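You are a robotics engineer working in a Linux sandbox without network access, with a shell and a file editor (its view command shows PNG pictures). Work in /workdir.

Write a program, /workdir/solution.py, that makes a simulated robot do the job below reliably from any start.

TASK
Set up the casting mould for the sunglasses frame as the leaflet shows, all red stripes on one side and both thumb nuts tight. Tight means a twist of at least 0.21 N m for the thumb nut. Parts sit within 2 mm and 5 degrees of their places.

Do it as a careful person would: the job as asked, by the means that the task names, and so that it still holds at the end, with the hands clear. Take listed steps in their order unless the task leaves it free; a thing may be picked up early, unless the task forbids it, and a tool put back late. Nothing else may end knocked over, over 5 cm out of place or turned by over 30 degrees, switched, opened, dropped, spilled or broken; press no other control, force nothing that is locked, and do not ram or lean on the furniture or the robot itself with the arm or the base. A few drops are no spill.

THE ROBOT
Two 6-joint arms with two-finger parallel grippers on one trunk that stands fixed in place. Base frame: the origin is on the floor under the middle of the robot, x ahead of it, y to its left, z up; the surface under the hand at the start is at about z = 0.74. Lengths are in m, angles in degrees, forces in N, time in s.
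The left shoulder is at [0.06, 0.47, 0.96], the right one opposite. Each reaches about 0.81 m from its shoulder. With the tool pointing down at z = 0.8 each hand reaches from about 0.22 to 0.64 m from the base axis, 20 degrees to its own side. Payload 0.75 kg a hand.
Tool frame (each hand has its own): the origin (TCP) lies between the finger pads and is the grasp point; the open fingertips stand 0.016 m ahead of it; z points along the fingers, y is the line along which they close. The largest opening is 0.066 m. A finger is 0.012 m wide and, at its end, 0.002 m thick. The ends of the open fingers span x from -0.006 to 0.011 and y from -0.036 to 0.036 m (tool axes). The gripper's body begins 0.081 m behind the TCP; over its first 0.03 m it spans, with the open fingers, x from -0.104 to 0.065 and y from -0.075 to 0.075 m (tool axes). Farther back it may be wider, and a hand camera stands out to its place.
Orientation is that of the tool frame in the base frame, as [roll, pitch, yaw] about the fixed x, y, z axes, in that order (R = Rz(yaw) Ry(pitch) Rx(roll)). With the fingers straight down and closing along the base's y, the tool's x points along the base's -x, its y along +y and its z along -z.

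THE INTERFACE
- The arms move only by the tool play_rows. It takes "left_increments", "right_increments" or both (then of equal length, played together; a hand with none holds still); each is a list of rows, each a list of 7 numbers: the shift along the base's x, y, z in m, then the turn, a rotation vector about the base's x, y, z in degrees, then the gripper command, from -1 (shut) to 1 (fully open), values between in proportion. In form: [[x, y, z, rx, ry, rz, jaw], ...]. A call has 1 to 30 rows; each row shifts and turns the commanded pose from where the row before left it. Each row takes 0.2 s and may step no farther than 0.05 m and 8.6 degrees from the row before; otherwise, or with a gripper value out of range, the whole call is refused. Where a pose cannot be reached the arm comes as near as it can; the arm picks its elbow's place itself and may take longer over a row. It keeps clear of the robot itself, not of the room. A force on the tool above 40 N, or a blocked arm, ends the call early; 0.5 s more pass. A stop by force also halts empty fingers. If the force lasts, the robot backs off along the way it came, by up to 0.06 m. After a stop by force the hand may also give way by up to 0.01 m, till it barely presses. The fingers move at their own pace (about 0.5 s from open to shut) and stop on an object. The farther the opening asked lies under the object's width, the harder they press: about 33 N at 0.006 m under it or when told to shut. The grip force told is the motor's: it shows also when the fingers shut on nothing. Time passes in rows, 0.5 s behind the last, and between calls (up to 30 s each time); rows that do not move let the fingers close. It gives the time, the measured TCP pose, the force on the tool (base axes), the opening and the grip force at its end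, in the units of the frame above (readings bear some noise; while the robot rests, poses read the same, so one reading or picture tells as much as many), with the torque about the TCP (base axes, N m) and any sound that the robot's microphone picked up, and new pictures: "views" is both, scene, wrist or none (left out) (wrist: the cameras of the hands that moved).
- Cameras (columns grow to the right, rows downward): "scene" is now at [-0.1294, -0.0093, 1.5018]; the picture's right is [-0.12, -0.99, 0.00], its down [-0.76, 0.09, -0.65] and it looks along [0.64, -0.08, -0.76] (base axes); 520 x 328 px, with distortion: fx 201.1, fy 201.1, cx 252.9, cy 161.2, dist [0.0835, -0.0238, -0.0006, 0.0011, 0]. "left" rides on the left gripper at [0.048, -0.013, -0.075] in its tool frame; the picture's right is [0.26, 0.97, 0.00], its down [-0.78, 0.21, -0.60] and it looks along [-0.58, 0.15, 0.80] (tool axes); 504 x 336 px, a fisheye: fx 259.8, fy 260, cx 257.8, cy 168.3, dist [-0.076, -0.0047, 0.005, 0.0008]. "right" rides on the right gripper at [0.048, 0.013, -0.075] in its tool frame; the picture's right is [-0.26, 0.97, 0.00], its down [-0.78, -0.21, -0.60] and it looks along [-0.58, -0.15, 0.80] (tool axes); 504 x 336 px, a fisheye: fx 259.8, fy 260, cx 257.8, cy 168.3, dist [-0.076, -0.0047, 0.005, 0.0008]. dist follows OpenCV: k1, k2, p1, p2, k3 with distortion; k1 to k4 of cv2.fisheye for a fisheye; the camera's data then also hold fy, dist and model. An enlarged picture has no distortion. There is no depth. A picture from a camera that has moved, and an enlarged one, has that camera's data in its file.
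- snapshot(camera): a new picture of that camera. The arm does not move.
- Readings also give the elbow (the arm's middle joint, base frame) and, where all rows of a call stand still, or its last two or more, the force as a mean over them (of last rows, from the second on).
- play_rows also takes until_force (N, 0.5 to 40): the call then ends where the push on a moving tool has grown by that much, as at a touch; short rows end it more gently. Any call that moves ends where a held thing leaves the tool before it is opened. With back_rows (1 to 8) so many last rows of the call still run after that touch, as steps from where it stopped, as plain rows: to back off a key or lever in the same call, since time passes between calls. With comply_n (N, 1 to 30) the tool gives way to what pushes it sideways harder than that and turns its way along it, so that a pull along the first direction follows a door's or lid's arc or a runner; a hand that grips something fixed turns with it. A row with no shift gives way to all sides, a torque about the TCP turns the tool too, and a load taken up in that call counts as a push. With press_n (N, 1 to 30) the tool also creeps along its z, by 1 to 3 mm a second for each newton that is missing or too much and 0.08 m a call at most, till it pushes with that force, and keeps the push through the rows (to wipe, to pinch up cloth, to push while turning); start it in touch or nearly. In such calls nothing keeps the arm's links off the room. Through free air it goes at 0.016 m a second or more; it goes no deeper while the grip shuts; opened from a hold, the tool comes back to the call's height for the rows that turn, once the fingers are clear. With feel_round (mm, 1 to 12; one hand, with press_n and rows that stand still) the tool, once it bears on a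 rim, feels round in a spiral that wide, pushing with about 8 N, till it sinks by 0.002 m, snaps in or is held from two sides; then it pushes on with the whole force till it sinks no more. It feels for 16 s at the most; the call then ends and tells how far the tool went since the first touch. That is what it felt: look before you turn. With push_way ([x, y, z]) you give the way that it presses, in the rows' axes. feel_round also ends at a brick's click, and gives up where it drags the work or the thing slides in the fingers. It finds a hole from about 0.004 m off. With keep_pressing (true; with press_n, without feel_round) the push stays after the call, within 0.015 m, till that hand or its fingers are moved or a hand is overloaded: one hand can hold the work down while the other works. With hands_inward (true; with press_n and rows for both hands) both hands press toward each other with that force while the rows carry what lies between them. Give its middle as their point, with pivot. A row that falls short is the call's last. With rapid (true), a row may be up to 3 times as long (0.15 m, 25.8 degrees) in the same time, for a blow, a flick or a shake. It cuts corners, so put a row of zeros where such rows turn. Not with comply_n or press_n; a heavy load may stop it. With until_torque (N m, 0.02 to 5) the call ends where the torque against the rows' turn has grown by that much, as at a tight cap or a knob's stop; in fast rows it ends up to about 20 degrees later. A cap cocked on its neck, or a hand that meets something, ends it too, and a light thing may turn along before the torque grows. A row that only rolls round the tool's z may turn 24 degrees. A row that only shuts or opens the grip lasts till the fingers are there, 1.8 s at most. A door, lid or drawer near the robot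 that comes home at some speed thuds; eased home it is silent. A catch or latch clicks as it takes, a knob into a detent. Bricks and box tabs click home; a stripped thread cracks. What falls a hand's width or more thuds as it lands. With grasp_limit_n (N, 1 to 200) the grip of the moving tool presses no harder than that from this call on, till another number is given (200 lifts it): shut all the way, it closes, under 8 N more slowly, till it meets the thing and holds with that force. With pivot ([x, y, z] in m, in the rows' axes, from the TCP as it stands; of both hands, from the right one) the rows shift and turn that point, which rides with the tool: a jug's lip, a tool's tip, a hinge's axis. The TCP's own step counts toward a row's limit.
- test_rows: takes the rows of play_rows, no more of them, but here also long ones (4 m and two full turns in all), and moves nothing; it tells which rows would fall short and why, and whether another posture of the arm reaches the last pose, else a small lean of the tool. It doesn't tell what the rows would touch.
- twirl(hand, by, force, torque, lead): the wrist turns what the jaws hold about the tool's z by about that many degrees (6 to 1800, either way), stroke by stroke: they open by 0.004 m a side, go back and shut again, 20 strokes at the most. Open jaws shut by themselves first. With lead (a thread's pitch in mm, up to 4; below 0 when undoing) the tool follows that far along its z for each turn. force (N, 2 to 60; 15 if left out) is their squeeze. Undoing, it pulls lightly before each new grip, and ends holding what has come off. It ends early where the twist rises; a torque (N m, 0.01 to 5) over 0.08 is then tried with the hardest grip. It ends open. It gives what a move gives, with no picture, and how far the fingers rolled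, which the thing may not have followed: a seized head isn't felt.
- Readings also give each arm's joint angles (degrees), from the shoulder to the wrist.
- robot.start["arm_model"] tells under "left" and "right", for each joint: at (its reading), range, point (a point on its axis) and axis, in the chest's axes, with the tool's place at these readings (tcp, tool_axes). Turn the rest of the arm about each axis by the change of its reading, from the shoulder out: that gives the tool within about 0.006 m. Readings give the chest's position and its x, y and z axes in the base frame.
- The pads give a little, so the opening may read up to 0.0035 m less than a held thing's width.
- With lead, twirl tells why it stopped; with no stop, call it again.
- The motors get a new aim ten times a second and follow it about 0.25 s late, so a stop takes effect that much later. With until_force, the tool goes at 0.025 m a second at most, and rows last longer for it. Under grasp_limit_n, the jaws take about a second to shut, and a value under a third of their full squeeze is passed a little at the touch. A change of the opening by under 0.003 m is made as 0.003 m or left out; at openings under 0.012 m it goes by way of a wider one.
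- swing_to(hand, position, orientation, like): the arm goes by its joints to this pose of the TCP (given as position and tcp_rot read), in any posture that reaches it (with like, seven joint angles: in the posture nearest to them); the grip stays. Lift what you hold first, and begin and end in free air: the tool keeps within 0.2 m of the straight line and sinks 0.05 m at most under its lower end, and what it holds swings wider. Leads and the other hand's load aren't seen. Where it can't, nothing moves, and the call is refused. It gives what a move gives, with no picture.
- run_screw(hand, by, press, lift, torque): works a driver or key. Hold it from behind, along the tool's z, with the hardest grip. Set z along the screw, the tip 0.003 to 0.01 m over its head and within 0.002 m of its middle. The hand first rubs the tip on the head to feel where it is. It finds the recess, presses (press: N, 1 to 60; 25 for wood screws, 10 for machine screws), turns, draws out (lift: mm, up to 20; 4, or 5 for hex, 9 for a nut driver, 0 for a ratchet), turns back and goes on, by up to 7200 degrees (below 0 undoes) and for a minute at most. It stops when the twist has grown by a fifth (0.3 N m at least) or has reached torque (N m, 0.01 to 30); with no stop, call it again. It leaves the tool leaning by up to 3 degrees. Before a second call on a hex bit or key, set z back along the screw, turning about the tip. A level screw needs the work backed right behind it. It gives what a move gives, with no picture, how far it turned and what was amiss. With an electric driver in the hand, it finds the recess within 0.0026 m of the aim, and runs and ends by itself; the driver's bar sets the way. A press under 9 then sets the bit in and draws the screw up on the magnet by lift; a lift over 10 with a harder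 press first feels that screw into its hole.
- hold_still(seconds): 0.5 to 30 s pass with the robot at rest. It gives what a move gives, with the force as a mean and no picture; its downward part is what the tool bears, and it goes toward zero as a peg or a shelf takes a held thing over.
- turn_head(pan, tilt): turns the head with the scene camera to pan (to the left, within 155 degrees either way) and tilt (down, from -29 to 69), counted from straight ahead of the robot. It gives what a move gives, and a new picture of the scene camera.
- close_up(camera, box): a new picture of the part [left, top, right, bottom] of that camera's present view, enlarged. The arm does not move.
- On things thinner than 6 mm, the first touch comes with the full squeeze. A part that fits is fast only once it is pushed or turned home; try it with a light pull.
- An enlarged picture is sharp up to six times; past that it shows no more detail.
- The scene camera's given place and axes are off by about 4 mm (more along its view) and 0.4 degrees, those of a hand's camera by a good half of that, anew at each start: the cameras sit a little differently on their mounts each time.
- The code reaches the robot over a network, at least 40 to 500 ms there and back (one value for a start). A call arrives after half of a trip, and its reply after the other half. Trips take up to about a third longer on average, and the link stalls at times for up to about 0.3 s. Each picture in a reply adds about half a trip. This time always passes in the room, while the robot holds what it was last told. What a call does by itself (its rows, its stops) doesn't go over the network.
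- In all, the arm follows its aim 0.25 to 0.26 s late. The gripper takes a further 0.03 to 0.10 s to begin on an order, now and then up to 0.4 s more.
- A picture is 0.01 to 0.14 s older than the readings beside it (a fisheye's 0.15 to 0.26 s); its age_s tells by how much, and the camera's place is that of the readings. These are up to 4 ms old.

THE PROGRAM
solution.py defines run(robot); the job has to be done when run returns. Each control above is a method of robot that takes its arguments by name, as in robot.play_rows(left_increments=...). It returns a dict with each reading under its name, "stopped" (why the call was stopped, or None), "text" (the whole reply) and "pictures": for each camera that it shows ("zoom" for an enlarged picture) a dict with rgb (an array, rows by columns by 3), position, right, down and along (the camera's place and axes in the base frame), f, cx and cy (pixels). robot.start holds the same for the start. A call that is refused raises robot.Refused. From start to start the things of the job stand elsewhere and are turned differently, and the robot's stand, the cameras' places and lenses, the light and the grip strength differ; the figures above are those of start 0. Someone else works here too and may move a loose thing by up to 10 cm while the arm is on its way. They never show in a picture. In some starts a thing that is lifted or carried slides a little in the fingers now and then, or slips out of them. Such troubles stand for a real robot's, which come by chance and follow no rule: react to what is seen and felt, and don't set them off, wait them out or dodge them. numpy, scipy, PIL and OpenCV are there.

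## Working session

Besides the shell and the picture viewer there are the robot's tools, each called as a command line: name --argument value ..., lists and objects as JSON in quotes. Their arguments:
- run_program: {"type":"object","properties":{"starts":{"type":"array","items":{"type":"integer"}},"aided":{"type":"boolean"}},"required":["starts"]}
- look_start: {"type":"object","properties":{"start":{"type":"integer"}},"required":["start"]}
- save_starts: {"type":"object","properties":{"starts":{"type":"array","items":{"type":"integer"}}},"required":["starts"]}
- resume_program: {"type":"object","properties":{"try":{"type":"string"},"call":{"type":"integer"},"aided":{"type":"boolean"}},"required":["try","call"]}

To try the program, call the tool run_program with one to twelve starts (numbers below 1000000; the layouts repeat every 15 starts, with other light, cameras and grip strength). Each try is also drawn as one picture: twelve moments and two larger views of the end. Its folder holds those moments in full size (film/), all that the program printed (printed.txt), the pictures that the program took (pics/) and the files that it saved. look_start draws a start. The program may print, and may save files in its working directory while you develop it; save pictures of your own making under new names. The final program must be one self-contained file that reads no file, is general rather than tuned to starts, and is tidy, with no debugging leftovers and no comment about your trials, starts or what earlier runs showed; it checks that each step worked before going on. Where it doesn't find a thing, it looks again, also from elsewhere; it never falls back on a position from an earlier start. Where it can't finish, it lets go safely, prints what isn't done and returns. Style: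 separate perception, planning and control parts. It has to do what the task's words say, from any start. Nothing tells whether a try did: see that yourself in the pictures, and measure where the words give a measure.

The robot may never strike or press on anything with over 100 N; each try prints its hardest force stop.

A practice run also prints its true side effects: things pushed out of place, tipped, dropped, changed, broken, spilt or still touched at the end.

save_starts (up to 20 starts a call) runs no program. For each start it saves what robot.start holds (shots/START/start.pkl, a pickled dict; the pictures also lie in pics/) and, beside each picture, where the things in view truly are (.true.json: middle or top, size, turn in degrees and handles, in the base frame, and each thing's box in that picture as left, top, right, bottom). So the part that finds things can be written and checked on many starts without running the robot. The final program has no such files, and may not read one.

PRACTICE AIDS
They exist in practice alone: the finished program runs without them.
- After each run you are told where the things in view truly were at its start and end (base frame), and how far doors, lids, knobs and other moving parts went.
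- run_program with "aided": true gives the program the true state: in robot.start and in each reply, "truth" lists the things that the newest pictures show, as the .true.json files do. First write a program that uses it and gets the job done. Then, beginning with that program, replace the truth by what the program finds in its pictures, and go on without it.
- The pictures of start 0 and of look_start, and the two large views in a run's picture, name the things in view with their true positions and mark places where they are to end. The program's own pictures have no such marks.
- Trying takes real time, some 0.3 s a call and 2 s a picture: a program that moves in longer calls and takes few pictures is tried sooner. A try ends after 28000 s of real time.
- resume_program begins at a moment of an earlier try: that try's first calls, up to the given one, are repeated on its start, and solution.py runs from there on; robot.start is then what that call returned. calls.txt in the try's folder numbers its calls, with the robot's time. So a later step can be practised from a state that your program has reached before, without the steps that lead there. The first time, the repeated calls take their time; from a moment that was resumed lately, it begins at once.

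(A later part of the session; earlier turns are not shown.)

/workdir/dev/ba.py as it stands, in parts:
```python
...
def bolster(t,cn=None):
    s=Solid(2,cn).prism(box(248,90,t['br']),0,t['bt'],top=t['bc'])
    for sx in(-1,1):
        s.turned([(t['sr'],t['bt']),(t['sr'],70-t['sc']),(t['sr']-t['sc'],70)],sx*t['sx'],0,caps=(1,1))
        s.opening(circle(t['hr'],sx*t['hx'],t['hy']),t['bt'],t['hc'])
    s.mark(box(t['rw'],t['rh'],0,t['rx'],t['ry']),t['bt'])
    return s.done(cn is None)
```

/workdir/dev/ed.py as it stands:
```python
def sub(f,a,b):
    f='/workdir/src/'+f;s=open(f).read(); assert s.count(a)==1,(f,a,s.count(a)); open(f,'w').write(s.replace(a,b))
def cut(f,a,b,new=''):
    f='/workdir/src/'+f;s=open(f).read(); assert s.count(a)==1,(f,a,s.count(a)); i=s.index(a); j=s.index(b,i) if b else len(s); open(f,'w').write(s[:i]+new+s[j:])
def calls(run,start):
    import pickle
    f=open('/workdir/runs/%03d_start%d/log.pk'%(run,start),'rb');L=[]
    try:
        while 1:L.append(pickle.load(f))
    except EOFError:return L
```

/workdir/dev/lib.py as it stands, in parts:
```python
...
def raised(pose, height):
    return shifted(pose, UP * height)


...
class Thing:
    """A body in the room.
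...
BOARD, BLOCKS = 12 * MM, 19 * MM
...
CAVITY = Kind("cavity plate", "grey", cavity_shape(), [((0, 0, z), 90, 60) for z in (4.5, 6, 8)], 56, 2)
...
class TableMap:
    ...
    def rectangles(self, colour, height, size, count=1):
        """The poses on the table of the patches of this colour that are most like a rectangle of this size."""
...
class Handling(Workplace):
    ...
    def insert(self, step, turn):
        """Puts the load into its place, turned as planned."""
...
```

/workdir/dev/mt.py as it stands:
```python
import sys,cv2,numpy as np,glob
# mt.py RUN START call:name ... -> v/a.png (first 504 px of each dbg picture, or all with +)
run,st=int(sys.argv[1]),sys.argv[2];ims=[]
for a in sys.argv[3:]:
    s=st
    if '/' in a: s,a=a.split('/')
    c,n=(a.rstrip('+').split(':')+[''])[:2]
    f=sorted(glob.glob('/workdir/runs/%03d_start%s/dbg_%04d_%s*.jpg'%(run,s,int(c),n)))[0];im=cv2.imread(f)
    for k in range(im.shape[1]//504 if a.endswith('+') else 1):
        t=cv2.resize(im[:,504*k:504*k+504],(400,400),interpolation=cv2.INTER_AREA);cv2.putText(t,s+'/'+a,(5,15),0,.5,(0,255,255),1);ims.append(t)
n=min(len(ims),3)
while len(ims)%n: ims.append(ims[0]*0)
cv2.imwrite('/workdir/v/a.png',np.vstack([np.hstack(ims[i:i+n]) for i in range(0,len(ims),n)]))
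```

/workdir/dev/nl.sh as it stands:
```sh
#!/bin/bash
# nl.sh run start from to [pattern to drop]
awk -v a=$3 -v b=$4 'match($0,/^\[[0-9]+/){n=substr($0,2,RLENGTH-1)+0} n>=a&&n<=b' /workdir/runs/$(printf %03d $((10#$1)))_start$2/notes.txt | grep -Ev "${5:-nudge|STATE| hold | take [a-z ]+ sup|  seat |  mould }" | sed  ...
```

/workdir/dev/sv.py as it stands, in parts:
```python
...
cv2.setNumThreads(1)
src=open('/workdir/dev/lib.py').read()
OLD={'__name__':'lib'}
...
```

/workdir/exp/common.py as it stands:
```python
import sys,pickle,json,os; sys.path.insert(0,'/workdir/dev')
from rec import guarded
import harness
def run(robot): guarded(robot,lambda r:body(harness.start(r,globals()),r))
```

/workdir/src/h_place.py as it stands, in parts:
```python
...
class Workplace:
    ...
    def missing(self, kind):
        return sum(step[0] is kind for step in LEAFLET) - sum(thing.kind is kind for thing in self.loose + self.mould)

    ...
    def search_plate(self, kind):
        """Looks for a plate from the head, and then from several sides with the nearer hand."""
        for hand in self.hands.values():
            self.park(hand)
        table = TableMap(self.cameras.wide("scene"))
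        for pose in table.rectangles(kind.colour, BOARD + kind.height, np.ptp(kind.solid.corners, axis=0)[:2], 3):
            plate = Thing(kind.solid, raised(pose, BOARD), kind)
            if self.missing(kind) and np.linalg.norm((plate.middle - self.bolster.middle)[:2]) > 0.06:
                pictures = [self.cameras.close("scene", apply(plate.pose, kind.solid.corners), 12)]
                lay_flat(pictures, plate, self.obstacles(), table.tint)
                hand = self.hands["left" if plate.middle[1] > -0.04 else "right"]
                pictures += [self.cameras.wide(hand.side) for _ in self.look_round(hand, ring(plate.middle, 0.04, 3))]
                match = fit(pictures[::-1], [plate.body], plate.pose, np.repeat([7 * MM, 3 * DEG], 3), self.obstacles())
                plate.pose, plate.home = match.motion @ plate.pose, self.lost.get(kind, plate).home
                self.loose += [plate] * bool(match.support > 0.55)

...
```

```bash
cd /workdir; dev/nl.sh 037 115 690 800 "sight_mould|nudge|STATE|check_hold|sink|measure|TRUTH|seat" 2>&1 | cut -c1-230 | head -40; python3 dev/mt.py 37 115 $(ls runs/037_start115/dbg_*search_plate* | head -1 | sed 's/.*dbg_0*\([0-9]*\)_.*/\1/'):search+
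```

```text
698 fit search_plate mm [0.83 -14.9 19.08] deg [5.71 -7.12 -5.1] sup 0.67 n 7262
698 aside cover plate left cost 0.64 w60 final True lean 6>5 q [-32. 40. 86. -0. 59. 35.] end [454. 226. 759.]
701 fit pinch mm [-0.07 -0.35 -0.05] deg [-0.25 -0.38 -0.02] sup 0.72 n 3039
707 pinch [-0.5 0.78 -1.15] [0.38 0.29 0.01]
711 aside cover plate left cost 0.60 w60 final True lean 5>5 q [-32. 40. 86. -0. 59. 35.] end [454. 226. 759.]
723 step 10 cover plate
751 plan cover plate left cost 1.22 w60 final True lean 30>30 q [-52. 59. 51. -28. 48. -128.] end [402. -94. 768.]
755 fit pinch mm [0.39 -0.43 -0.12] deg [-0.11 -0.04 -0.21] sup 0.76 n 3564
761 pinch [0.5 -0.14 -0.17] [-0.24 -0.44 -0.18]
765 carry 10 cover plate
765 replan cover plate left cost 0.82 w60 final True lean 30>30 q [-52. 59. 52. -28. 48. -127.] end [401. -94. 768.]
772 near [0.26 0.15 3.94] [-0.67 -0.69 -0.06]
781 home [0.13 -0.05 1.07] [-0.31 -0.29 -0.16]
787 step 11 clamp bar
787 END
787 end RSS 173
```

View /workdir/v/a.png

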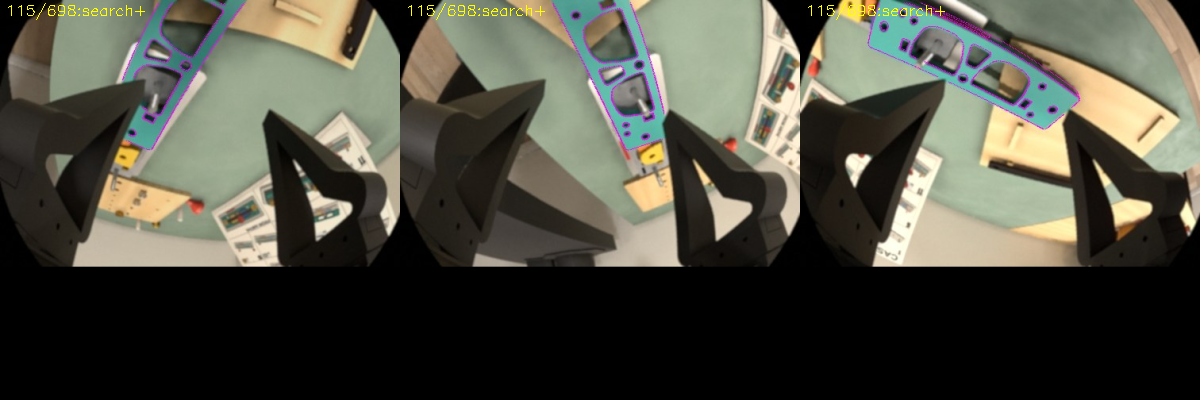

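```bash
cd /workdir && cat > /tmp/e4.py <<'EOF'
import sys;sys.path.insert(0,'/workdir/dev')
from ed import *
sub('h_place.py',"""        for pose in table.rectangles(kind.colour, BOARD + kind.height, np.ptp(kind.solid.corners, axis=0)[:2], 3):
            plate = Thing(kind.solid, raised(pose, BOARD), kind)
            if self.missing(kind) and np.linalg.norm((plate.middle - self.bolster.middle)[:2]) > 0.06:
""","""        patches = table.rectangles(kind.colour, BOARD + kind.height, np.ptp(kind.solid.corners, axis=0)[:2], 3)
        for pose in sorted(patches, key=lambda pose: kind is CAVITY and np.linalg.norm((pose - self.bolster.pose)[:, 3]) < 0.06):
            if self.missing(kind):
                plate = Thing(kind.solid, raised(pose, BOARD), kind)
""")
sub('h_place.py','''        """Looks for a plate from the head, and then from several sides with the nearer hand."""
''','''        """Looks for a plate from the head, and then from several sides with the nearer hand.

        From the head the bolster looks like the cavity plate, so it is looked at last.
        """
''')
EOF
python3 /tmp/e4.py; ls runs/035_start115/state_* | tr '\n' ' '; grep "\] *step" runs/035_start115/notes.txt | head -8; echo '{"kind":"YELLOW_CORE","at":0.85,"calls":260,"until":4}' > exp/drop.json
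```

```text
runs/035_start115/state_0127.pk runs/035_start115/state_0161.pk runs/035_start115/state_0213.pk runs/035_start115/state_0261.pk runs/035_start115/state_0298.pk runs/035_start115/state_0349.pk runs/035_start115/state_0398.pk runs/035_start115/state_0434.pk runs/035_start115/state_0480.pk runs/035_start115/state_0497.pk runs/035_start115/state_0499.pk runs/035_start115/state_0501.pk runs/035_start115/state_0503.pk runs/035_start115/state_0505.pk runs/035_start115/state_0507.pk runs/035_start115/state_0509.pk runs/035_start115/state_0511.pk runs/035_start115/state_0513.pk runs/035_start115/state_0515.pk [127|269|396|89]   step  0 core pin
[161|339|444|91]   step  1 core pin
[213|441|531|95]   step  2 cavity plate
[261|528|613|100]   step  3 blue lens core
[298|590|667|102]   step  4 yellow lens core
[349|689|778|107]   step  5 hinge insert
[398|773|864|113]   step  6 hinge insert
[434|841|936|116]   step  7 nose core
```

```bash
cd /workdir && wc -l src/*.py && awk 'length>130{print FILENAME": "FNR}' src/*.py; cat exp/drop.json; cat exp/from.txt; cat build.py
```

```text
   236 src/a_base.py
   129 src/b_solid.py
   202 src/c_parts.py
   309 src/d_vision.py
   208 src/e_survey.py
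   308 src/f_plan.py
   156 src/g_control.py
   202 src/h_place.py
   293 src/i_job.py
   281 src/j_job.py
  2324 total
src/i_job.py: 265
src/j_job.py: 245
{"kind":"YELLOW_CORE","at":0.85,"calls":260,"until":4}
/workdir/runs/036_start115/state_0648.pk
import glob,sys,re
src=''.join(open(f).read() for f in sorted(glob.glob('/workdir/src/[a-z]_*.py')))
open('/workdir/dev/lib.py','w').write(src)
if len(sys.argv)>1:
    if sys.argv[1]=='final':
        src=re.sub(r'(?m)^ *(self\.report\(.*|.*# dev)\n','',src).replace('    def report(self, *what):\n        pass\n\n','')
        assert 'report' not in src
        compile(src,'solution.py','exec')
    else: src+='\n\n'+open('/workdir/exp/common.py').read()+open(sys.argv[1]).read()
    open('/workdir/solution.py','w').write(src)
```

```bash
cd /workdir && cat src/j_job.py
```

```text
class Job(Handling):
    """The steps of the leaflet, and what to do when one of them fails."""

    NEAR, ROUND_NUT, TRIES = 0.40, 42 * MM, 12
    is_upset = False

    def in_the_way(self, swept):
        bodies = [(each.solid, raised(each.pose, 1)) for each in swept]
        return [thing for thing in self.loose if clearance([(thing.solid, raised(thing.pose, 1))], bodies, 4 * MM) < 4 * MM]

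    def move_aside(self, thing, keep_free):
        move = self.plan(thing, None, keep_free=keep_free)
        if move is None:
            raise Trouble("the %s cannot be put aside" % thing.kind.name)
        self.report("aside", thing, move)
        return move

    def put_aside(self, thing, keep_free=()):
        if not self.load:
            self.take(thing, self.move_aside(thing, keep_free))
        self.put_down(self.move_aside(thing, keep_free).end)

    def pull_near(self):
        """Draws the bolster towards the robot, so that the hands can work on it nearly upright."""
        start = self.bolster.pose
        edge = self.table.places[self.table.top & (np.abs(self.table.places[..., 1] - start[1, 3]) < 0.13), 0].min()
        goal = flat_frame(max(self.NEAR, edge + 0.07), start[1, 3], TABLE, np.sign(yaw_of(start)) * np.pi / 2)
        if start[0, 3] < goal[0, 3] + 0.025:
            return
        lane = [Thing(self.bolster.solid, pose) for pose in [start, *between(start, goal, 0.04)]]
        for thing in [self.load.thing] if self.load else self.in_the_way(lane):
            self.put_aside(thing, lane)
        holds = [self.reach_stud(arm, [each.pose for each in lane]) for arm in range(2)]
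        for hand, _, _ in holds:
            hand.set_jaw(0, rest=4)
        for pose in between(self.bolster.pose, goal, 12 * MM):
            for hand, hold, _ in holds:
                hand.glide(pose @ hold, 3 * MM, free=False)
        right, left = (apply(hand.pose, point) for hand, _, point in holds)
        self.bolster.pose = flat_frame(*(right + left)[:2] / 2, TABLE, np.arctan2(*((left - right) * goal[1, 0])[1::-1]))
        for hand, _, _ in holds:
            hand.ease()
        for hand, _, _ in holds:
            self.withdraw(hand)
        self.sight_mould([self.cameras.wide("right")], self.bolster.middle)
        self.report("pulled", None, self.bolster.pose[:2, 3] / MM, yaw_of(self.bolster.pose) / DEG)

    def reach_stud(self, arm, lane):
        """Sets the open fingers of one hand round the stud on its side, so that they can follow it along the lane.

        Gives the hand, its pose in the bolster's frame, and the point that pinches.
        """
        hand, grips, start = self.hands[SIDES[arm]], grips_of(STUD_FOOT), lane[0]
        foot = frame(None, np.array([STUD * (2 * arm - 1) * np.sign(start[1, 0]), 0, 14]) * MM)
        passing = [body for pose in lane for body in carried(start @ inverse(pose), self.obstacles(self.bolster))]
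        first, *later = (Station([self.models[side] for side in SIDES], STUD_FOOT, grips, pose @ foot,
                                 passing + [self.bolster.body]) for pose in lane)
        first.costs += np.mean([station.costs for station in later], axis=0)
        first.costs[1 - arm] = np.inf
        move = first_move([first, first], grips)
        if move is None:
            raise Trouble("the %s hand does not reach the bolster" % hand.side)
        self.report("stud", None, move)
        hand.jaw, goal = 36 * MM, move.start @ move.grip.pose
        hold = inverse(start) @ goal
        self.travel(hand, shifted(goal, 65 * MM * way_in(goal)), rest=4)
        self.sight_mould([self.cameras.wide(hand.side)], move.start[:3, 3])
        hand.jaw = move.grip.opening(5 * MM)
        if not self.reach(hand, self.bolster.pose @ hold, move.grip.point):
            raise Trouble("the %s hand does not get round the stud" % hand.side)
        return hand, hold, move.grip.point

    def review(self):
        """Looks over the small parts that stand free on the mould, which a hand may have brushed since they went in."""
        exposed = list(itertools.takewhile(lambda thing: thing.kind not in (None, CAVITY, COVER, BAR, NUT), self.mould[::-1]))
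        for hand in self.hands.values():
            things = [thing for thing in exposed if (thing.middle[1] > self.bolster.middle[1] + 0.01) == (hand.side == "left")]
            if things:
                self.park(self.other(hand))
                next(self.look_round(hand, [np.mean([thing.middle for thing in things], axis=0)], 0.15), None)
                self.inspect(hand, things)

    def off_place(self, thing, step):
        return np.abs(thing.middle - apply(self.seat(step), thing.solid.middle))

    def fetch(self, step):
        """Takes the best part for a step, or clears away what hinders that."""
        kind, seat = step[0], self.seat(step)
        if self.missing(kind):
            self.search_plate(kind) if kind.large else self.search(kind)
        parts = [thing for thing in self.loose if thing.kind is kind]
        if not parts:
            raise Trouble("no %s is to be seen" % kind.name)
        swept = [Thing(kind.solid, raised(seat, height)) for height in np.linspace(0, kind.entry + 10 * MM, 4)]
        hindering = [thing for thing in self.in_the_way(swept) if thing.kind is not kind or kind.large]
        if hindering:
            return self.put_aside(hindering[0], swept)
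        if kind.large:
            self.review()
        parts = self.in_the_way(swept) or parts
        options = [(move, thing) for thing in parts if (move := self.plan(thing, seat))]
        if options:
            move, thing = min(options, key=lambda option: option[0].cost)
            self.report("plan", thing, move)
            in_place = self.off_place(thing, step).max() < 3 * MM and abs(thing.pose[2, 2]) > 0.96
            return self.set_upright(thing, move, step) if in_place and not kind.large else self.take(thing, move)
        for thing, neighbour in itertools.product(parts, self.loose):
            near = np.linalg.norm(thing.middle - neighbour.middle) < 0.08 + neighbour.solid.radius
            if near and neighbour is not thing and self.plan(thing, seat, [neighbour]) and self.plan(neighbour, None):
                return self.put_aside(neighbour)
        self.lose(parts[0], "lies where no hand can take it")

    def deliver(self, step):
        """Brings the load to its place, or to where it can be taken anew."""
        thing = self.load.thing
        move = self.plan(thing, self.seat(step)) if thing.kind is step[0] and self.load.failures < 3 else None
        self.report("replan", thing, move)
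        if move is None:
            self.put_aside(thing)
        elif move.final:
            self.insert(step, inverse(self.seat(step)) @ move.end)
        else:
            self.put_down(move.end)

    def sight_nut(self, hand, nut):
        """Sees how far down its stud a nut is. Gives its pose as this hand sees it."""
        pictures, seat = self.look_at(hand, nut, nut.pose), self.seat(nut.step)[2, 3]
        seen = self.sight_mould(pictures, nut.middle, nut)[0]
        match = fit(pictures, carried(seen, [nut.body]), seen @ nut.pose, FLAT * [0.3, 0.3, 3, 1, 1, 1],
                    carried(seen, self.obstacles(nut)))
        if match.support < 0.5:
            raise Trouble("the thumb nut is not to be seen on its stud")
        height = np.clip((match.motion @ nut.pose)[2, 3] - seat, 0, THREAD)
        nut.pose, nut.snug = raised(self.seat(nut.step), height), nut.snug and height < 1.5 * MM
        self.report("nut", nut, height / MM, self.bolster.pose[:2, 3] / MM, yaw_of(self.bolster.pose) / DEG, match)
        return seen @ nut.pose

    def grip_nut(self, hand):
        hand.set_jaw(0, rest=4)
        if abs(hand.width - 25.5 * MM) > 3 * MM:
            raise Trouble("the fingers missed the thumb nut")

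    def tighten(self, nut):
        """Turns a nut on: by a long stroke of the fingertips until it meets its seat, after that by short ones.

        For these the fingers go down astride the bar. Their broad part holds more twist, and the mould cannot swing away.
        """
        nut.pose = raised(self.seat(nut.step), nut.pose[2, 3] - self.seat(nut.step)[2, 3])
        side, holds = turning_stroke([self.models[side] for side in SIDES], nut.pose, self.obstacles(nut))
        hand, was_snug = self.hands[side], nut.snug
        if was_snug:
            holds = raised(holds[np.abs(holds[2:-2, 1, 1]).argmax():][:5], -8.5 * MM)
        self.report("stroke", nut, side, len(holds), np.arccos(-holds[0][2, 2]) / DEG)
        self.park(self.other(hand))
        hand.jaw = self.ROUND_NUT
        self.travel(hand, raised(nut.pose @ holds[0], (44 if was_snug else 36) * MM), rest=4)
        holds = self.sight_nut(hand, nut) @ holds
        if nut.snug == was_snug:
            if not self.reach(hand, holds[0], PINCH):
                raise Trouble("the fingers do not get round the thumb nut")
            try:
                self.wrench(hand, nut, holds) if nut.snug else self.spin(hand, nut, holds)
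            finally:
                hand.set_jaw(self.ROUND_NUT, rest=3)
            self.withdraw(hand)

    def spin(self, hand, nut, holds):
        self.grip_nut(hand)
        path = hand.model.joints_for(holds)
        nut.snug, nut.proofs = bool(hand.follow(path[1:] - path[0] + hand.q, 1, False, until_torque=0.12)), 0
        self.report("turned", nut, nut.snug, hand.torque[2], hand.width, hand.q[5] / DEG)
        hand.ease()

    def wrench(self, hand, nut, holds):
        """Short, slow strokes, until the twist has been well over what is asked in several of them."""
        for _ in range(4):
            self.grip_nut(hand)
            stroke = hand.pose @ inverse(holds[0]) @ holds
            twists = [hand.roll(goal, PINCH, 6) for goal in stroke[1:]]
            self.report("wrench", nut, np.round(twists, 2), hand.width, hand.error(holds[-1], PINCH), hand.force)
            hand.ease()
            nut.proofs += np.interp(max(twists), [TIGHT, 2 * TIGHT], [0, 1])
            nut.snug, nut.done = max(twists) > 0.6 * TIGHT, nut.proofs > 2.7
            if nut.done:
                return
            hand.set_jaw(self.ROUND_NUT, rest=3)
            hand.roll(stroke[0], PINCH, 2)

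    def placed(self, step):
        return next((thing for thing in self.mould if thing.step == step), None)

    def advance(self, step):
        """One action towards a step of the leaflet."""
        if self.load:
            self.deliver(step)
        elif not self.placed(step):
            self.fetch(step)
        elif not self.placed(step).done:
            self.tighten(self.placed(step))

    def recover(self):
        """Gets the hands free after a mishap, and notes what has been dropped or moved."""
        dropped = self.load if self.load and not self.load.is_held else None
        if dropped:
            dropped.thing.pose, self.load = dropped.pose, None
            self.loose.remove(dropped.thing)
            self.lost[dropped.thing.kind] = dropped.thing
        elif self.load:
            self.load.failures += 1
        for hand in self.hands.values():
            hand.model.shunned += (hand.pose,)
            hand.ease()
            if self.passage(hand).room(hand.q) < 12 * MM:
                self.lift() if self.load and self.load.hand is hand else self.withdraw(hand)
        if self.mould_is_lost:
            self.search_mould()
        self.is_upset = self.mould_is_lost = False
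        step = self.steps_left()[0] if dropped else None
        if dropped and dropped.thing.kind is step[0] and self.off_place(dropped.thing, step)[:2].max() < 6 * MM:
            self.loose.append(dropped.thing)
            self.confirm(dropped.hand, dropped.thing, step, self.turn_at(step, dropped.thing))

    def attempt(self, action, *arguments, times=1):
        """Tries an action; tells what went wrong the last time, if it never worked."""
        for _ in range(times):
            try:
                if self.is_upset:
                    self.recover()
                action(*arguments)
                return None
            except Exception as trouble:
                self.report("TROUBLE", None, trouble)
                print("Setback: %s." % trouble)
                self.is_upset, mishap = True, trouble
        return mishap

    def steps_left(self):
        return [step for step in LEAFLET if not any(thing.step == step and thing.done for thing in self.mould)]

    def prepare(self):
        if trouble := self.attempt(self.survey, times=3):
            raise Trouble(trouble)
        self.report("found", None, *["%s%s%.1f" % (t.kind.name[:5], (t.middle / MM).round(0).astype(int), t.pose[2, 2]) for t in self.loose])
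        self.attempt(self.pull_near, times=5)

    def assemble(self):
        """Works through the leaflet. Only a nut that cannot be proved tight does not hold up the steps after it."""
        tries = dict.fromkeys(LEAFLET, 0)
        while steps := [step for step in self.steps_left() if tries[step] <= self.TRIES or not self.placed(step)]:
            if tries[steps[0]] > self.TRIES:
                raise Trouble("the %s does not get to its place" % steps[0][0].name)
            self.report("step" if not self.load else "carry", None, LEAFLET.index(steps[0]), steps[0][0].name)
            tries[steps[0]] += 1 if self.attempt(self.advance, steps[0]) else 0.25
            if self.placed(LEAFLET[-1]):
                self.attempt(self.review)

    def clear_hands(self):
        """Sets down what is still held, if need be right below, and takes the hands away."""
        if self.load and self.attempt(self.put_aside, self.load.thing) and self.load:
            hand = self.load.hand
            passage = self.passage(hand)
            below = (raised(hand.pose, -depth) for depth in np.arange(0, 1, 2 * MM))
            hand.glide(next(pose for pose in below if passage.room(hand.model.joints_for(pose)) < 2 * MM), 3 * MM, free=False)
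            self.let_go(self.load.pose)
        for hand in self.hands.values():
            self.park(hand)


def run(robot):
    job = Job(robot)
    try:
        job.prepare()
        job.assemble()
    except Trouble as trouble:
        print("Stopped: %s." % trouble)
    if job.attempt(job.clear_hands, times=3):
        print("The hands could not be taken clear.")
    for kind, x, y, _ in job.steps_left():
        print("Not done: the %s at (%d, %d) mm on the bolster plate." % (kind.name, x, y))
```

```bash
cd /workdir && cat src/i_job.py
```

```text
# How a part that does not go on is led round while it is pushed: each round's radius in mm and its force in N.
# Slender parts would tip over in the fingers, and get only the first three rounds.
FEELING = ((0.7, 3), (1.3, 3), (0.7, 7), (2, 3), (2.8, 3), (0.7, 14))
PUSHING = ((0.6, 4), (0.6, 9), (0.6, 16))


class Load:
    """A part in a hand: the grip that took it and its pose in the tool's frame."""

    def __init__(self, hand, thing, grip, held):
        self.hand, self.thing, self.grip, self.held, self.failures = hand, thing, grip, held, 0

    @property
    def pose(self):
        return self.hand.pose @ self.held

    @property
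    def is_held(self):
        return abs(self.hand.width + 1 * MM - self.grip.width) < 3.5 * MM

    def tool_at(self, pose, height=0.0):
        return raised(pose, height) @ inverse(self.held)


class Handling(Workplace):
    """Taking parts, setting them down and putting them into the mould."""

    def __init__(self, robot):
        super().__init__(robot)
        self.mould_is_lost = False

    def seat(self, step):
        return self.bolster.pose @ frame(None, np.array(step[1:]) * MM)

    def plan(self, thing, seat, without=(), keep_free=()):
        kind, obstacles = thing.kind, self.obstacles(thing, *without)
        models, grips = [self.models[side] for side in SIDES], grips_of(kind)
        if self.load:
            grip = self.load.grip
            grips = [Grip(inverse(self.load.held), grip.point, grip.line, grip.width, slack=3 * MM), *grips]
            start = InHand(SIDES.index(self.load.hand.side), grips)
        else:
            start = Station(models, kind, grips, thing.pose, obstacles)
        return plan_move(models, thing, grips, start, seat, obstacles,
                         lambda: open_spots(models, self.table, [*self.things(thing), *keep_free], kind.solid.radius))

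    def look_at(self, hand, thing, pose):
        """A wide and an enlarged picture, the better one for this part first."""
        pictures = [self.cameras.wide(hand.side), self.cameras.close(hand.side, apply(pose, thing.solid.corners), 14)]
        return pictures if thing.kind.large else pictures[::-1]

    def lose(self, thing, why):
        self.loose.remove(thing)
        self.lost[thing.kind] = thing
        raise Trouble("the %s %s" % (thing.kind.name, why))

    def reach(self, hand, goal, point):
        """Lowers the open fingers round something; tells whether they got there."""
        hand.glide(hand.poised(goal, point, 30 * MM * way_in(goal)))
        for height, tolerance in ((19, 1.2), (8, 1.2), (2.5, 1.5), (0, 1.5)):
            hand.settle(shifted(goal, height * MM * way_in(goal)), point, tolerance * MM, free=height > 5)
        self.report("pinch", None, hand.error(goal, point))
        return np.linalg.norm(hand.error(goal, point)[:3]) < 4 * MM

    def pinch(self, thing, move):
        """Shuts the fingers on a part. Gives the pictures that it was aimed at by."""
        hand, grip = self.hands[move.side], move.grip
        self.park(self.other(hand))
        thing.pose, hand.jaw = move.start, max(grip.opening(8 * MM), 36 * MM)
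        above = raised(thing.pose @ grip.pose @ frame(None, (0, 0, -0.022)), 0.018)
        self.travel(hand, raised(above, self.passage(hand).rise(above)), rest=4)
        pictures, stands = self.look_at(hand, thing, thing.pose), abs(thing.pose[2, 2]) > 0.999
        match = fit(pictures, [thing.body], frame(None, thing.middle),
                    FLAT * ([1, 1, 1, 1, 1, 1.5] if stands else [1, 1, 1.5, 6, 6, 2]), self.obstacles(thing))
        if match.support < 0.45:
            self.lose(thing, "is not where it was")
        thing.pose, hand.jaw = match.motion @ thing.pose, grip.opening(3 * MM)
        if not self.reach(hand, thing.pose @ grip.pose, grip.point):
            self.lose(thing, "could not be reached")
        thing.home = thing.pose if thing.home is None else thing.home
        hand.set_jaw(0, rest=4)
        if hand.width > grip.width + 0.3 * MM and not thing.kind.large:
            raise Trouble("the fingers have shut on something beside the %s" % thing.kind.name)
        self.load = Load(hand, thing, grip, grip.squeezed(inverse(hand.pose) @ thing.pose))
        if not self.load.is_held:
            raise Trouble("the fingers missed the %s" % thing.kind.name)
        return pictures

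    def take(self, thing, move):
        self.pinch(thing, move)
        self.load.hand.model.shunned += (self.load.hand.pose,) * (not move.final)
        askew = move.grip.squeezed(inverse(self.load.hand.pose) @ thing.pose, flat=False)
        self.lift()
        self.check_hold(self.look_at(self.load.hand, thing, self.load.pose), askew)

    def lift(self):
        """Raises the load until it is clear of the table, and of the studs if it is on them."""
        load = self.load
        place = apply(inverse(self.bolster.pose), load.pose[:3, 3])
        on_mould = (np.abs(place[:2]) < [0.11, 0.03]).all()
        height = max((STUD_TOP + 12) * MM - place[2], 0) if on_mould else 35 * MM
        load.hand.glide(raised(load.hand.pose, height), 3 * MM, rest=3, free=not on_mould)

    def check_hold(self, pictures, *other_guesses):
        """Sees how the part sits in the fingers, where it may have slid; tells whether that could be made out."""
        load, options = self.load, []
        if not load.is_held:
            raise Trouble("the %s has slipped out of the fingers" % load.thing.kind.name)
        tool = load.hand.model.true_pose(pictures[0].joints)
        guesses = [(load.held, (1, 0.4, 0.8, 1.5, 3, 1.5), 0.03), (load.held, (3.5, 0.5, 3.5, 2, 8, 2), 0)]
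        for held, spread, bonus in guesses + [(held, (2, 0.5, 1.5, 4, 3, 1.5), 0) for held in other_guesses]:
            match = fit(pictures, [(load.thing.solid, tool @ held)], tool @ frame(None, load.grip.point),
                        mm_and_degrees(*spread), self.obstacles(load.thing))
            options.append((match.support + bonus, inverse(tool) @ match.motion @ tool @ held))
        support, held = max(options, key=lambda option: option[0])
        load.held = held if support > 0.5 else load.held
        return support > 0.5

    def let_go(self, pose):
        hand, self.load.thing.pose = self.load.hand, pose
        hand.ease()
        self.load = None
        self.withdraw(hand)

    def withdraw(self, hand):
        hand.set_jaw(max(hand.width + 7 * MM, 12.5 * MM), rest=3)
        hand.glide(shifted(hand.pose, 35 * MM * way_in(hand.pose)), 3 * MM, rest=3)

    def put_down(self, pose):
        load = self.load
        self.travel(load.hand, load.hand.poised(load.tool_at(pose), load.grip.point, 30 * MM * UP), rest=3)
        seen = self.check_hold(self.look_at(load.hand, load.thing, load.pose))
        for height in (18, 9, 4, 1, -2):
            load.hand.nudge(load.tool_at(pose, height * MM), load.grip.point, free=height > 2)
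        self.let_go(shifted(pose, (load.pose[:3, 3] - pose[:3, 3]) * [1, 1, 0]))
        if not seen:
            self.lose(load.thing, "was set down askew")

    def sight_mould(self, pictures, point, *doubtful):
        """Notes where the mould stands. Gives the motion from there to where these pictures show its uppermost plate."""
        parts, anchor = [thing for thing in self.mould if thing not in doubtful], frame(None, point)
        if self.load:
            self.load.thing.pose = self.load.pose
        others, pictures = self.obstacles(*parts), sorted(pictures, key=lambda picture: picture.focal[0])
        bodies = [thing.body for thing in parts]
        whole = fit(pictures, bodies, anchor, FLAT * [1, 1, 2, 1, 1, 0.6], others)
        if whole.support < 0.64:
            wider = fit(pictures, bodies, anchor, FLAT * [4, 4, 2, 1, 1, 2.5], others)
            whole = max(whole, wider, key=lambda match: match.support)
        if whole.support < 0.5:
            self.mould_is_lost = True
            raise Trouble("the mould is not where it was")
        plate = next((thing for thing in parts[::-1] if thing.kind in (CAVITY, COVER)), self.bolster)
        others += [(thing.solid, whole.motion @ thing.pose) for thing in parts if thing is not plate]
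        match = align(pictures, [(plate.solid, whole.motion @ plate.pose)], anchor, FLAT / [3, 3, 1, 2, 2, 5], (4, 2), others)
        back = inverse(self.move_mould(whole.motion, point))
        return whole.motion @ back, match.motion @ whole.motion @ back

    def insert(self, step, turn):
        """Puts the load into its place, turned as planned."""
        load = self.load
        hand, thing, kind = load.hand, load.thing, load.thing.kind
        foot = kind.solid.middle * [1, 1, 0] + UP * kind.height * (turn[2, 2] < 0)
        mouth = shifted(load.tool_at(self.seat(step) @ turn, kind.entry), -0.065 * self.bolster.pose[:3, 1] * kind.large)
        self.travel(hand, hand.poised(mouth, apply(load.held, foot), 26 * MM * UP))
        hand.nudge(raised(mouth, 15 * MM), apply(load.held, foot), rest=4)
        pictures = self.look_at(hand, thing, load.pose)
        if not self.check_hold(pictures):
            raise Trouble("the %s is not to be made out in the fingers" % kind.name)
        seen = self.sight_mould(pictures, apply(raised(self.seat(step) @ turn, kind.entry), foot))[kind not in (BAR, WASHER, NUT)]
        goal, tip = load.tool_at(seen @ self.seat(step) @ turn), apply(load.held, foot)
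        poised = hand.poised(raised(goal, kind.entry / 2), tip, (kind.entry / 2 + 14 * MM) * UP)
        if np.abs(hand.error(poised, tip) / np.repeat([6 * MM, 1 * DEG], 3)).max() > 1:
            hand.glide(poised)
        end = max(THREAD * (kind is NUT), self.headroom(goal))
        level, goal = self.sink(hand, goal, tip, kind.entry, end)
        if level > (kind.slip + 2 * MM if kind.large else end + 2.5 * MM):
            raise Trouble("the %s does not go into its place" % kind.name)
        self.leave(step, turn, raised(goal, end))

    def headroom(self, goal):
        """How far above its goal the hand has to stop, lest the fingertips meet the mould."""
        load = self.load
        return next((height for height in np.arange(0, load.thing.kind.slip, 1 * MM) if clearance(
            hand_bodies(raised(goal, height), load.hand.width), self.obstacles(load.thing), 1 * MM) > 0), load.thing.kind.slip)

    def sink(self, hand, goal, tip, entry, end):
        """Lowers a part from the mouth of its place, feeling about where it does not go on.

        Gives the height at which it has stopped, and the goal as the place has guided it.
        """
        hand.nudge(raised(goal, entry + 8 * MM), tip)
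        hand.settle(raised(goal, entry + 3.5 * MM), tip, 0.4 * MM)
        self.report("near", None, hand.error(raised(goal, entry), tip))
        level, feeling = entry, FEELING if self.load.thing.kind.solid.radius > 0.025 else FEELING[:3]
        while level > end + 1.5 * MM:
            needed = max(level - 2.2 * MM, end + 1.5 * MM)
            hand.nudge(raised(goal, max(level - (4 if level > entry - 3 * MM else 7) * MM, end - 1 * MM)), tip, free=False)
            self.report("sink", None, hand.error(goal, tip))
            for radius, force in feeling if hand.error(goal, tip)[2] > end + 3.5 * MM else PUSHING:
                if hand.error(goal, tip)[2] > needed:
                    hand.bear([shifted(goal, offset) for offset in ring(0, radius * MM, 10) + [0]], tip, force)
                    self.report("bear", None, radius, force, hand.error(goal, tip))
            level = hand.error(goal, tip)[2]
            if level > needed:
                return level, goal
            goal = shifted(goal, hand.error(goal, tip)[:3] * [0.3, 0.3, 0])
        hand.bear([goal], tip, 4)
        self.report("home", None, hand.error(goal, tip))
        return hand.error(goal, tip)[2], goal

    def leave(self, step, turn, goal):
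        """Lets go of a part in its place. It would wedge if the fingers still drew it aside."""
        hand, thing, point = self.load.hand, self.load.thing, self.load.grip.point
        for _ in range(0 if thing.kind.large else 4):
            if np.hypot(*hand.error(goal, point)[:2]) > 0.6 * MM:
                hand.bear([goal], point, 2)
                self.report("centre", None, hand.error(goal, point))
        self.let_go(self.load.pose)
        self.confirm(hand, thing, step, turn)

    def confirm(self, hand, thing, step, turn):
        """Counts a part as being in its place, unless a look shows otherwise."""
        self.loose.remove(thing)
        self.mould.append(thing)
        thing.pose = raised(self.seat(step) @ turn, THREAD * (thing.kind is NUT))
        thing.step, thing.done = step, thing.kind is not NUT
        self.inspect(hand, [thing])
        for model in self.models.values():
            model.shunned = ()

    def turn_at(self, step, thing):
        """Of the turns that leave a part alike, the one that it would have in its place."""
        return max(thing.kind.alike, key=lambda turn: np.sum((self.seat(step) @ turn * thing.pose)[:3, :3]))

    def set_upright(self, thing, move, step):
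        """Rights a part that leans in its place. If it is wedged there, pulling it out would lift the plate."""
        seen = self.sight_mould(self.pinch(thing, move), thing.middle)[1]
        turn = self.turn_at(step, thing)
        goal = self.load.tool_at(seen @ self.seat(step) @ turn)
        beyond = shifted(goal, -1.2 * MM * unit(self.load.hand.error(goal, move.grip.point)[:3] * [1, 1, 0]))
        self.load.hand.bear([goal, beyond, beyond, beyond, goal], move.grip.point, 1)
        self.leave(step, turn, goal)

    def study(self, hand, thing):
        """Pictures of a part in the mould, with their camera's pose in the mould's own frame."""
        pictures = self.look_at(hand, thing, thing.pose)
        seen = self.sight_mould(pictures, thing.middle, thing)[1]
        back = inverse(seen @ self.bolster.pose)
        return [Picture(picture.data, back @ picture.pose, carried(back, picture.blockers)) for picture in pictures]

    def measure(self, pictures, thing, doubt=1):
        """A part's pose in the mould, what share of its tolerance it is off its place, and the match that tells so.

        Plates and washers have more leeway: the studs hold them in place, and the nuts will press them flat.
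        """
        back = inverse(self.bolster.pose)
        foot = frame(None, apply(back, thing.middle) - UP * thing.kind.height / 2)
        match = fit(pictures, carried(back, [thing.body]), foot, doubt * mm_and_degrees(0.5, 0.5, 2, 3, 3, 1.5),
                    carried(back, self.obstacles(thing)))
        pose = self.bolster.pose @ match.motion @ back @ thing.pose
        off, lean = apply(pose, thing.solid.corners) - apply(thing.pose, thing.solid.corners), np.hypot(*match.motion[:2, 2])
        self.report("seat", thing, "side %.1f high %.1f..%.1f lean %.1f" % (np.linalg.norm(off[:, :2], axis=1).max() / MM, off[:, 2].min() / MM, off[:, 2].max() / MM, lean / DEG), match, len(pictures))
        share = max(np.linalg.norm(off[:, :2], axis=1).max() / (2 * MM), off[:, 2].max() / (2 * MM), lean / (3 * DEG))
        return pose, share / (2 if thing.kind.large or thing.kind is WASHER else 1), match

    def inspect(self, hand, things):
        """Looks at parts in the mould, in doubt from several sides. One that is not in its place counts as loose again."""
        if Passage(hand.model, OPEN, [], self.obstacles()).room(hand.q, 3 * MM) >= 3 * MM:
            hand.set_jaw(OPEN, rest=3)
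        views, findings = {thing: [] for thing in things}, {}
        for _ in itertools.chain([None], self.look_round(hand, [np.mean([thing.middle for thing in things], axis=0)] * 3, 0.15)):
            for thing in list(views):
                views[thing][:0] = self.study(hand, thing)
                findings[thing] = _, off, match = self.measure(views[thing], thing)
                if off < 0.75 and match.support > 0.6 and match.count > 25:
                    del views[thing], findings[thing]
            if not views:
                return
        for thing, (pose, off, match) in findings.items():
            is_hidden, is_there = match.count <= 10, match.support > 0.45
            if is_hidden or is_there and off < 1 + 0.2 * thing.faults:
                continue
            if not is_there:
                pose, _, match = self.measure(views[thing], thing, doubt=4)
            self.mould.remove(thing)
            self.loose.append(thing)
            thing.pose, thing.step, thing.done, thing.faults = pose, None, False, thing.faults + 1
            if not is_there and match.support < 0.55:
                self.lose(thing, "is not to be seen in its place")
            raise Trouble("the %s does not sit right" % thing.kind.name)
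```

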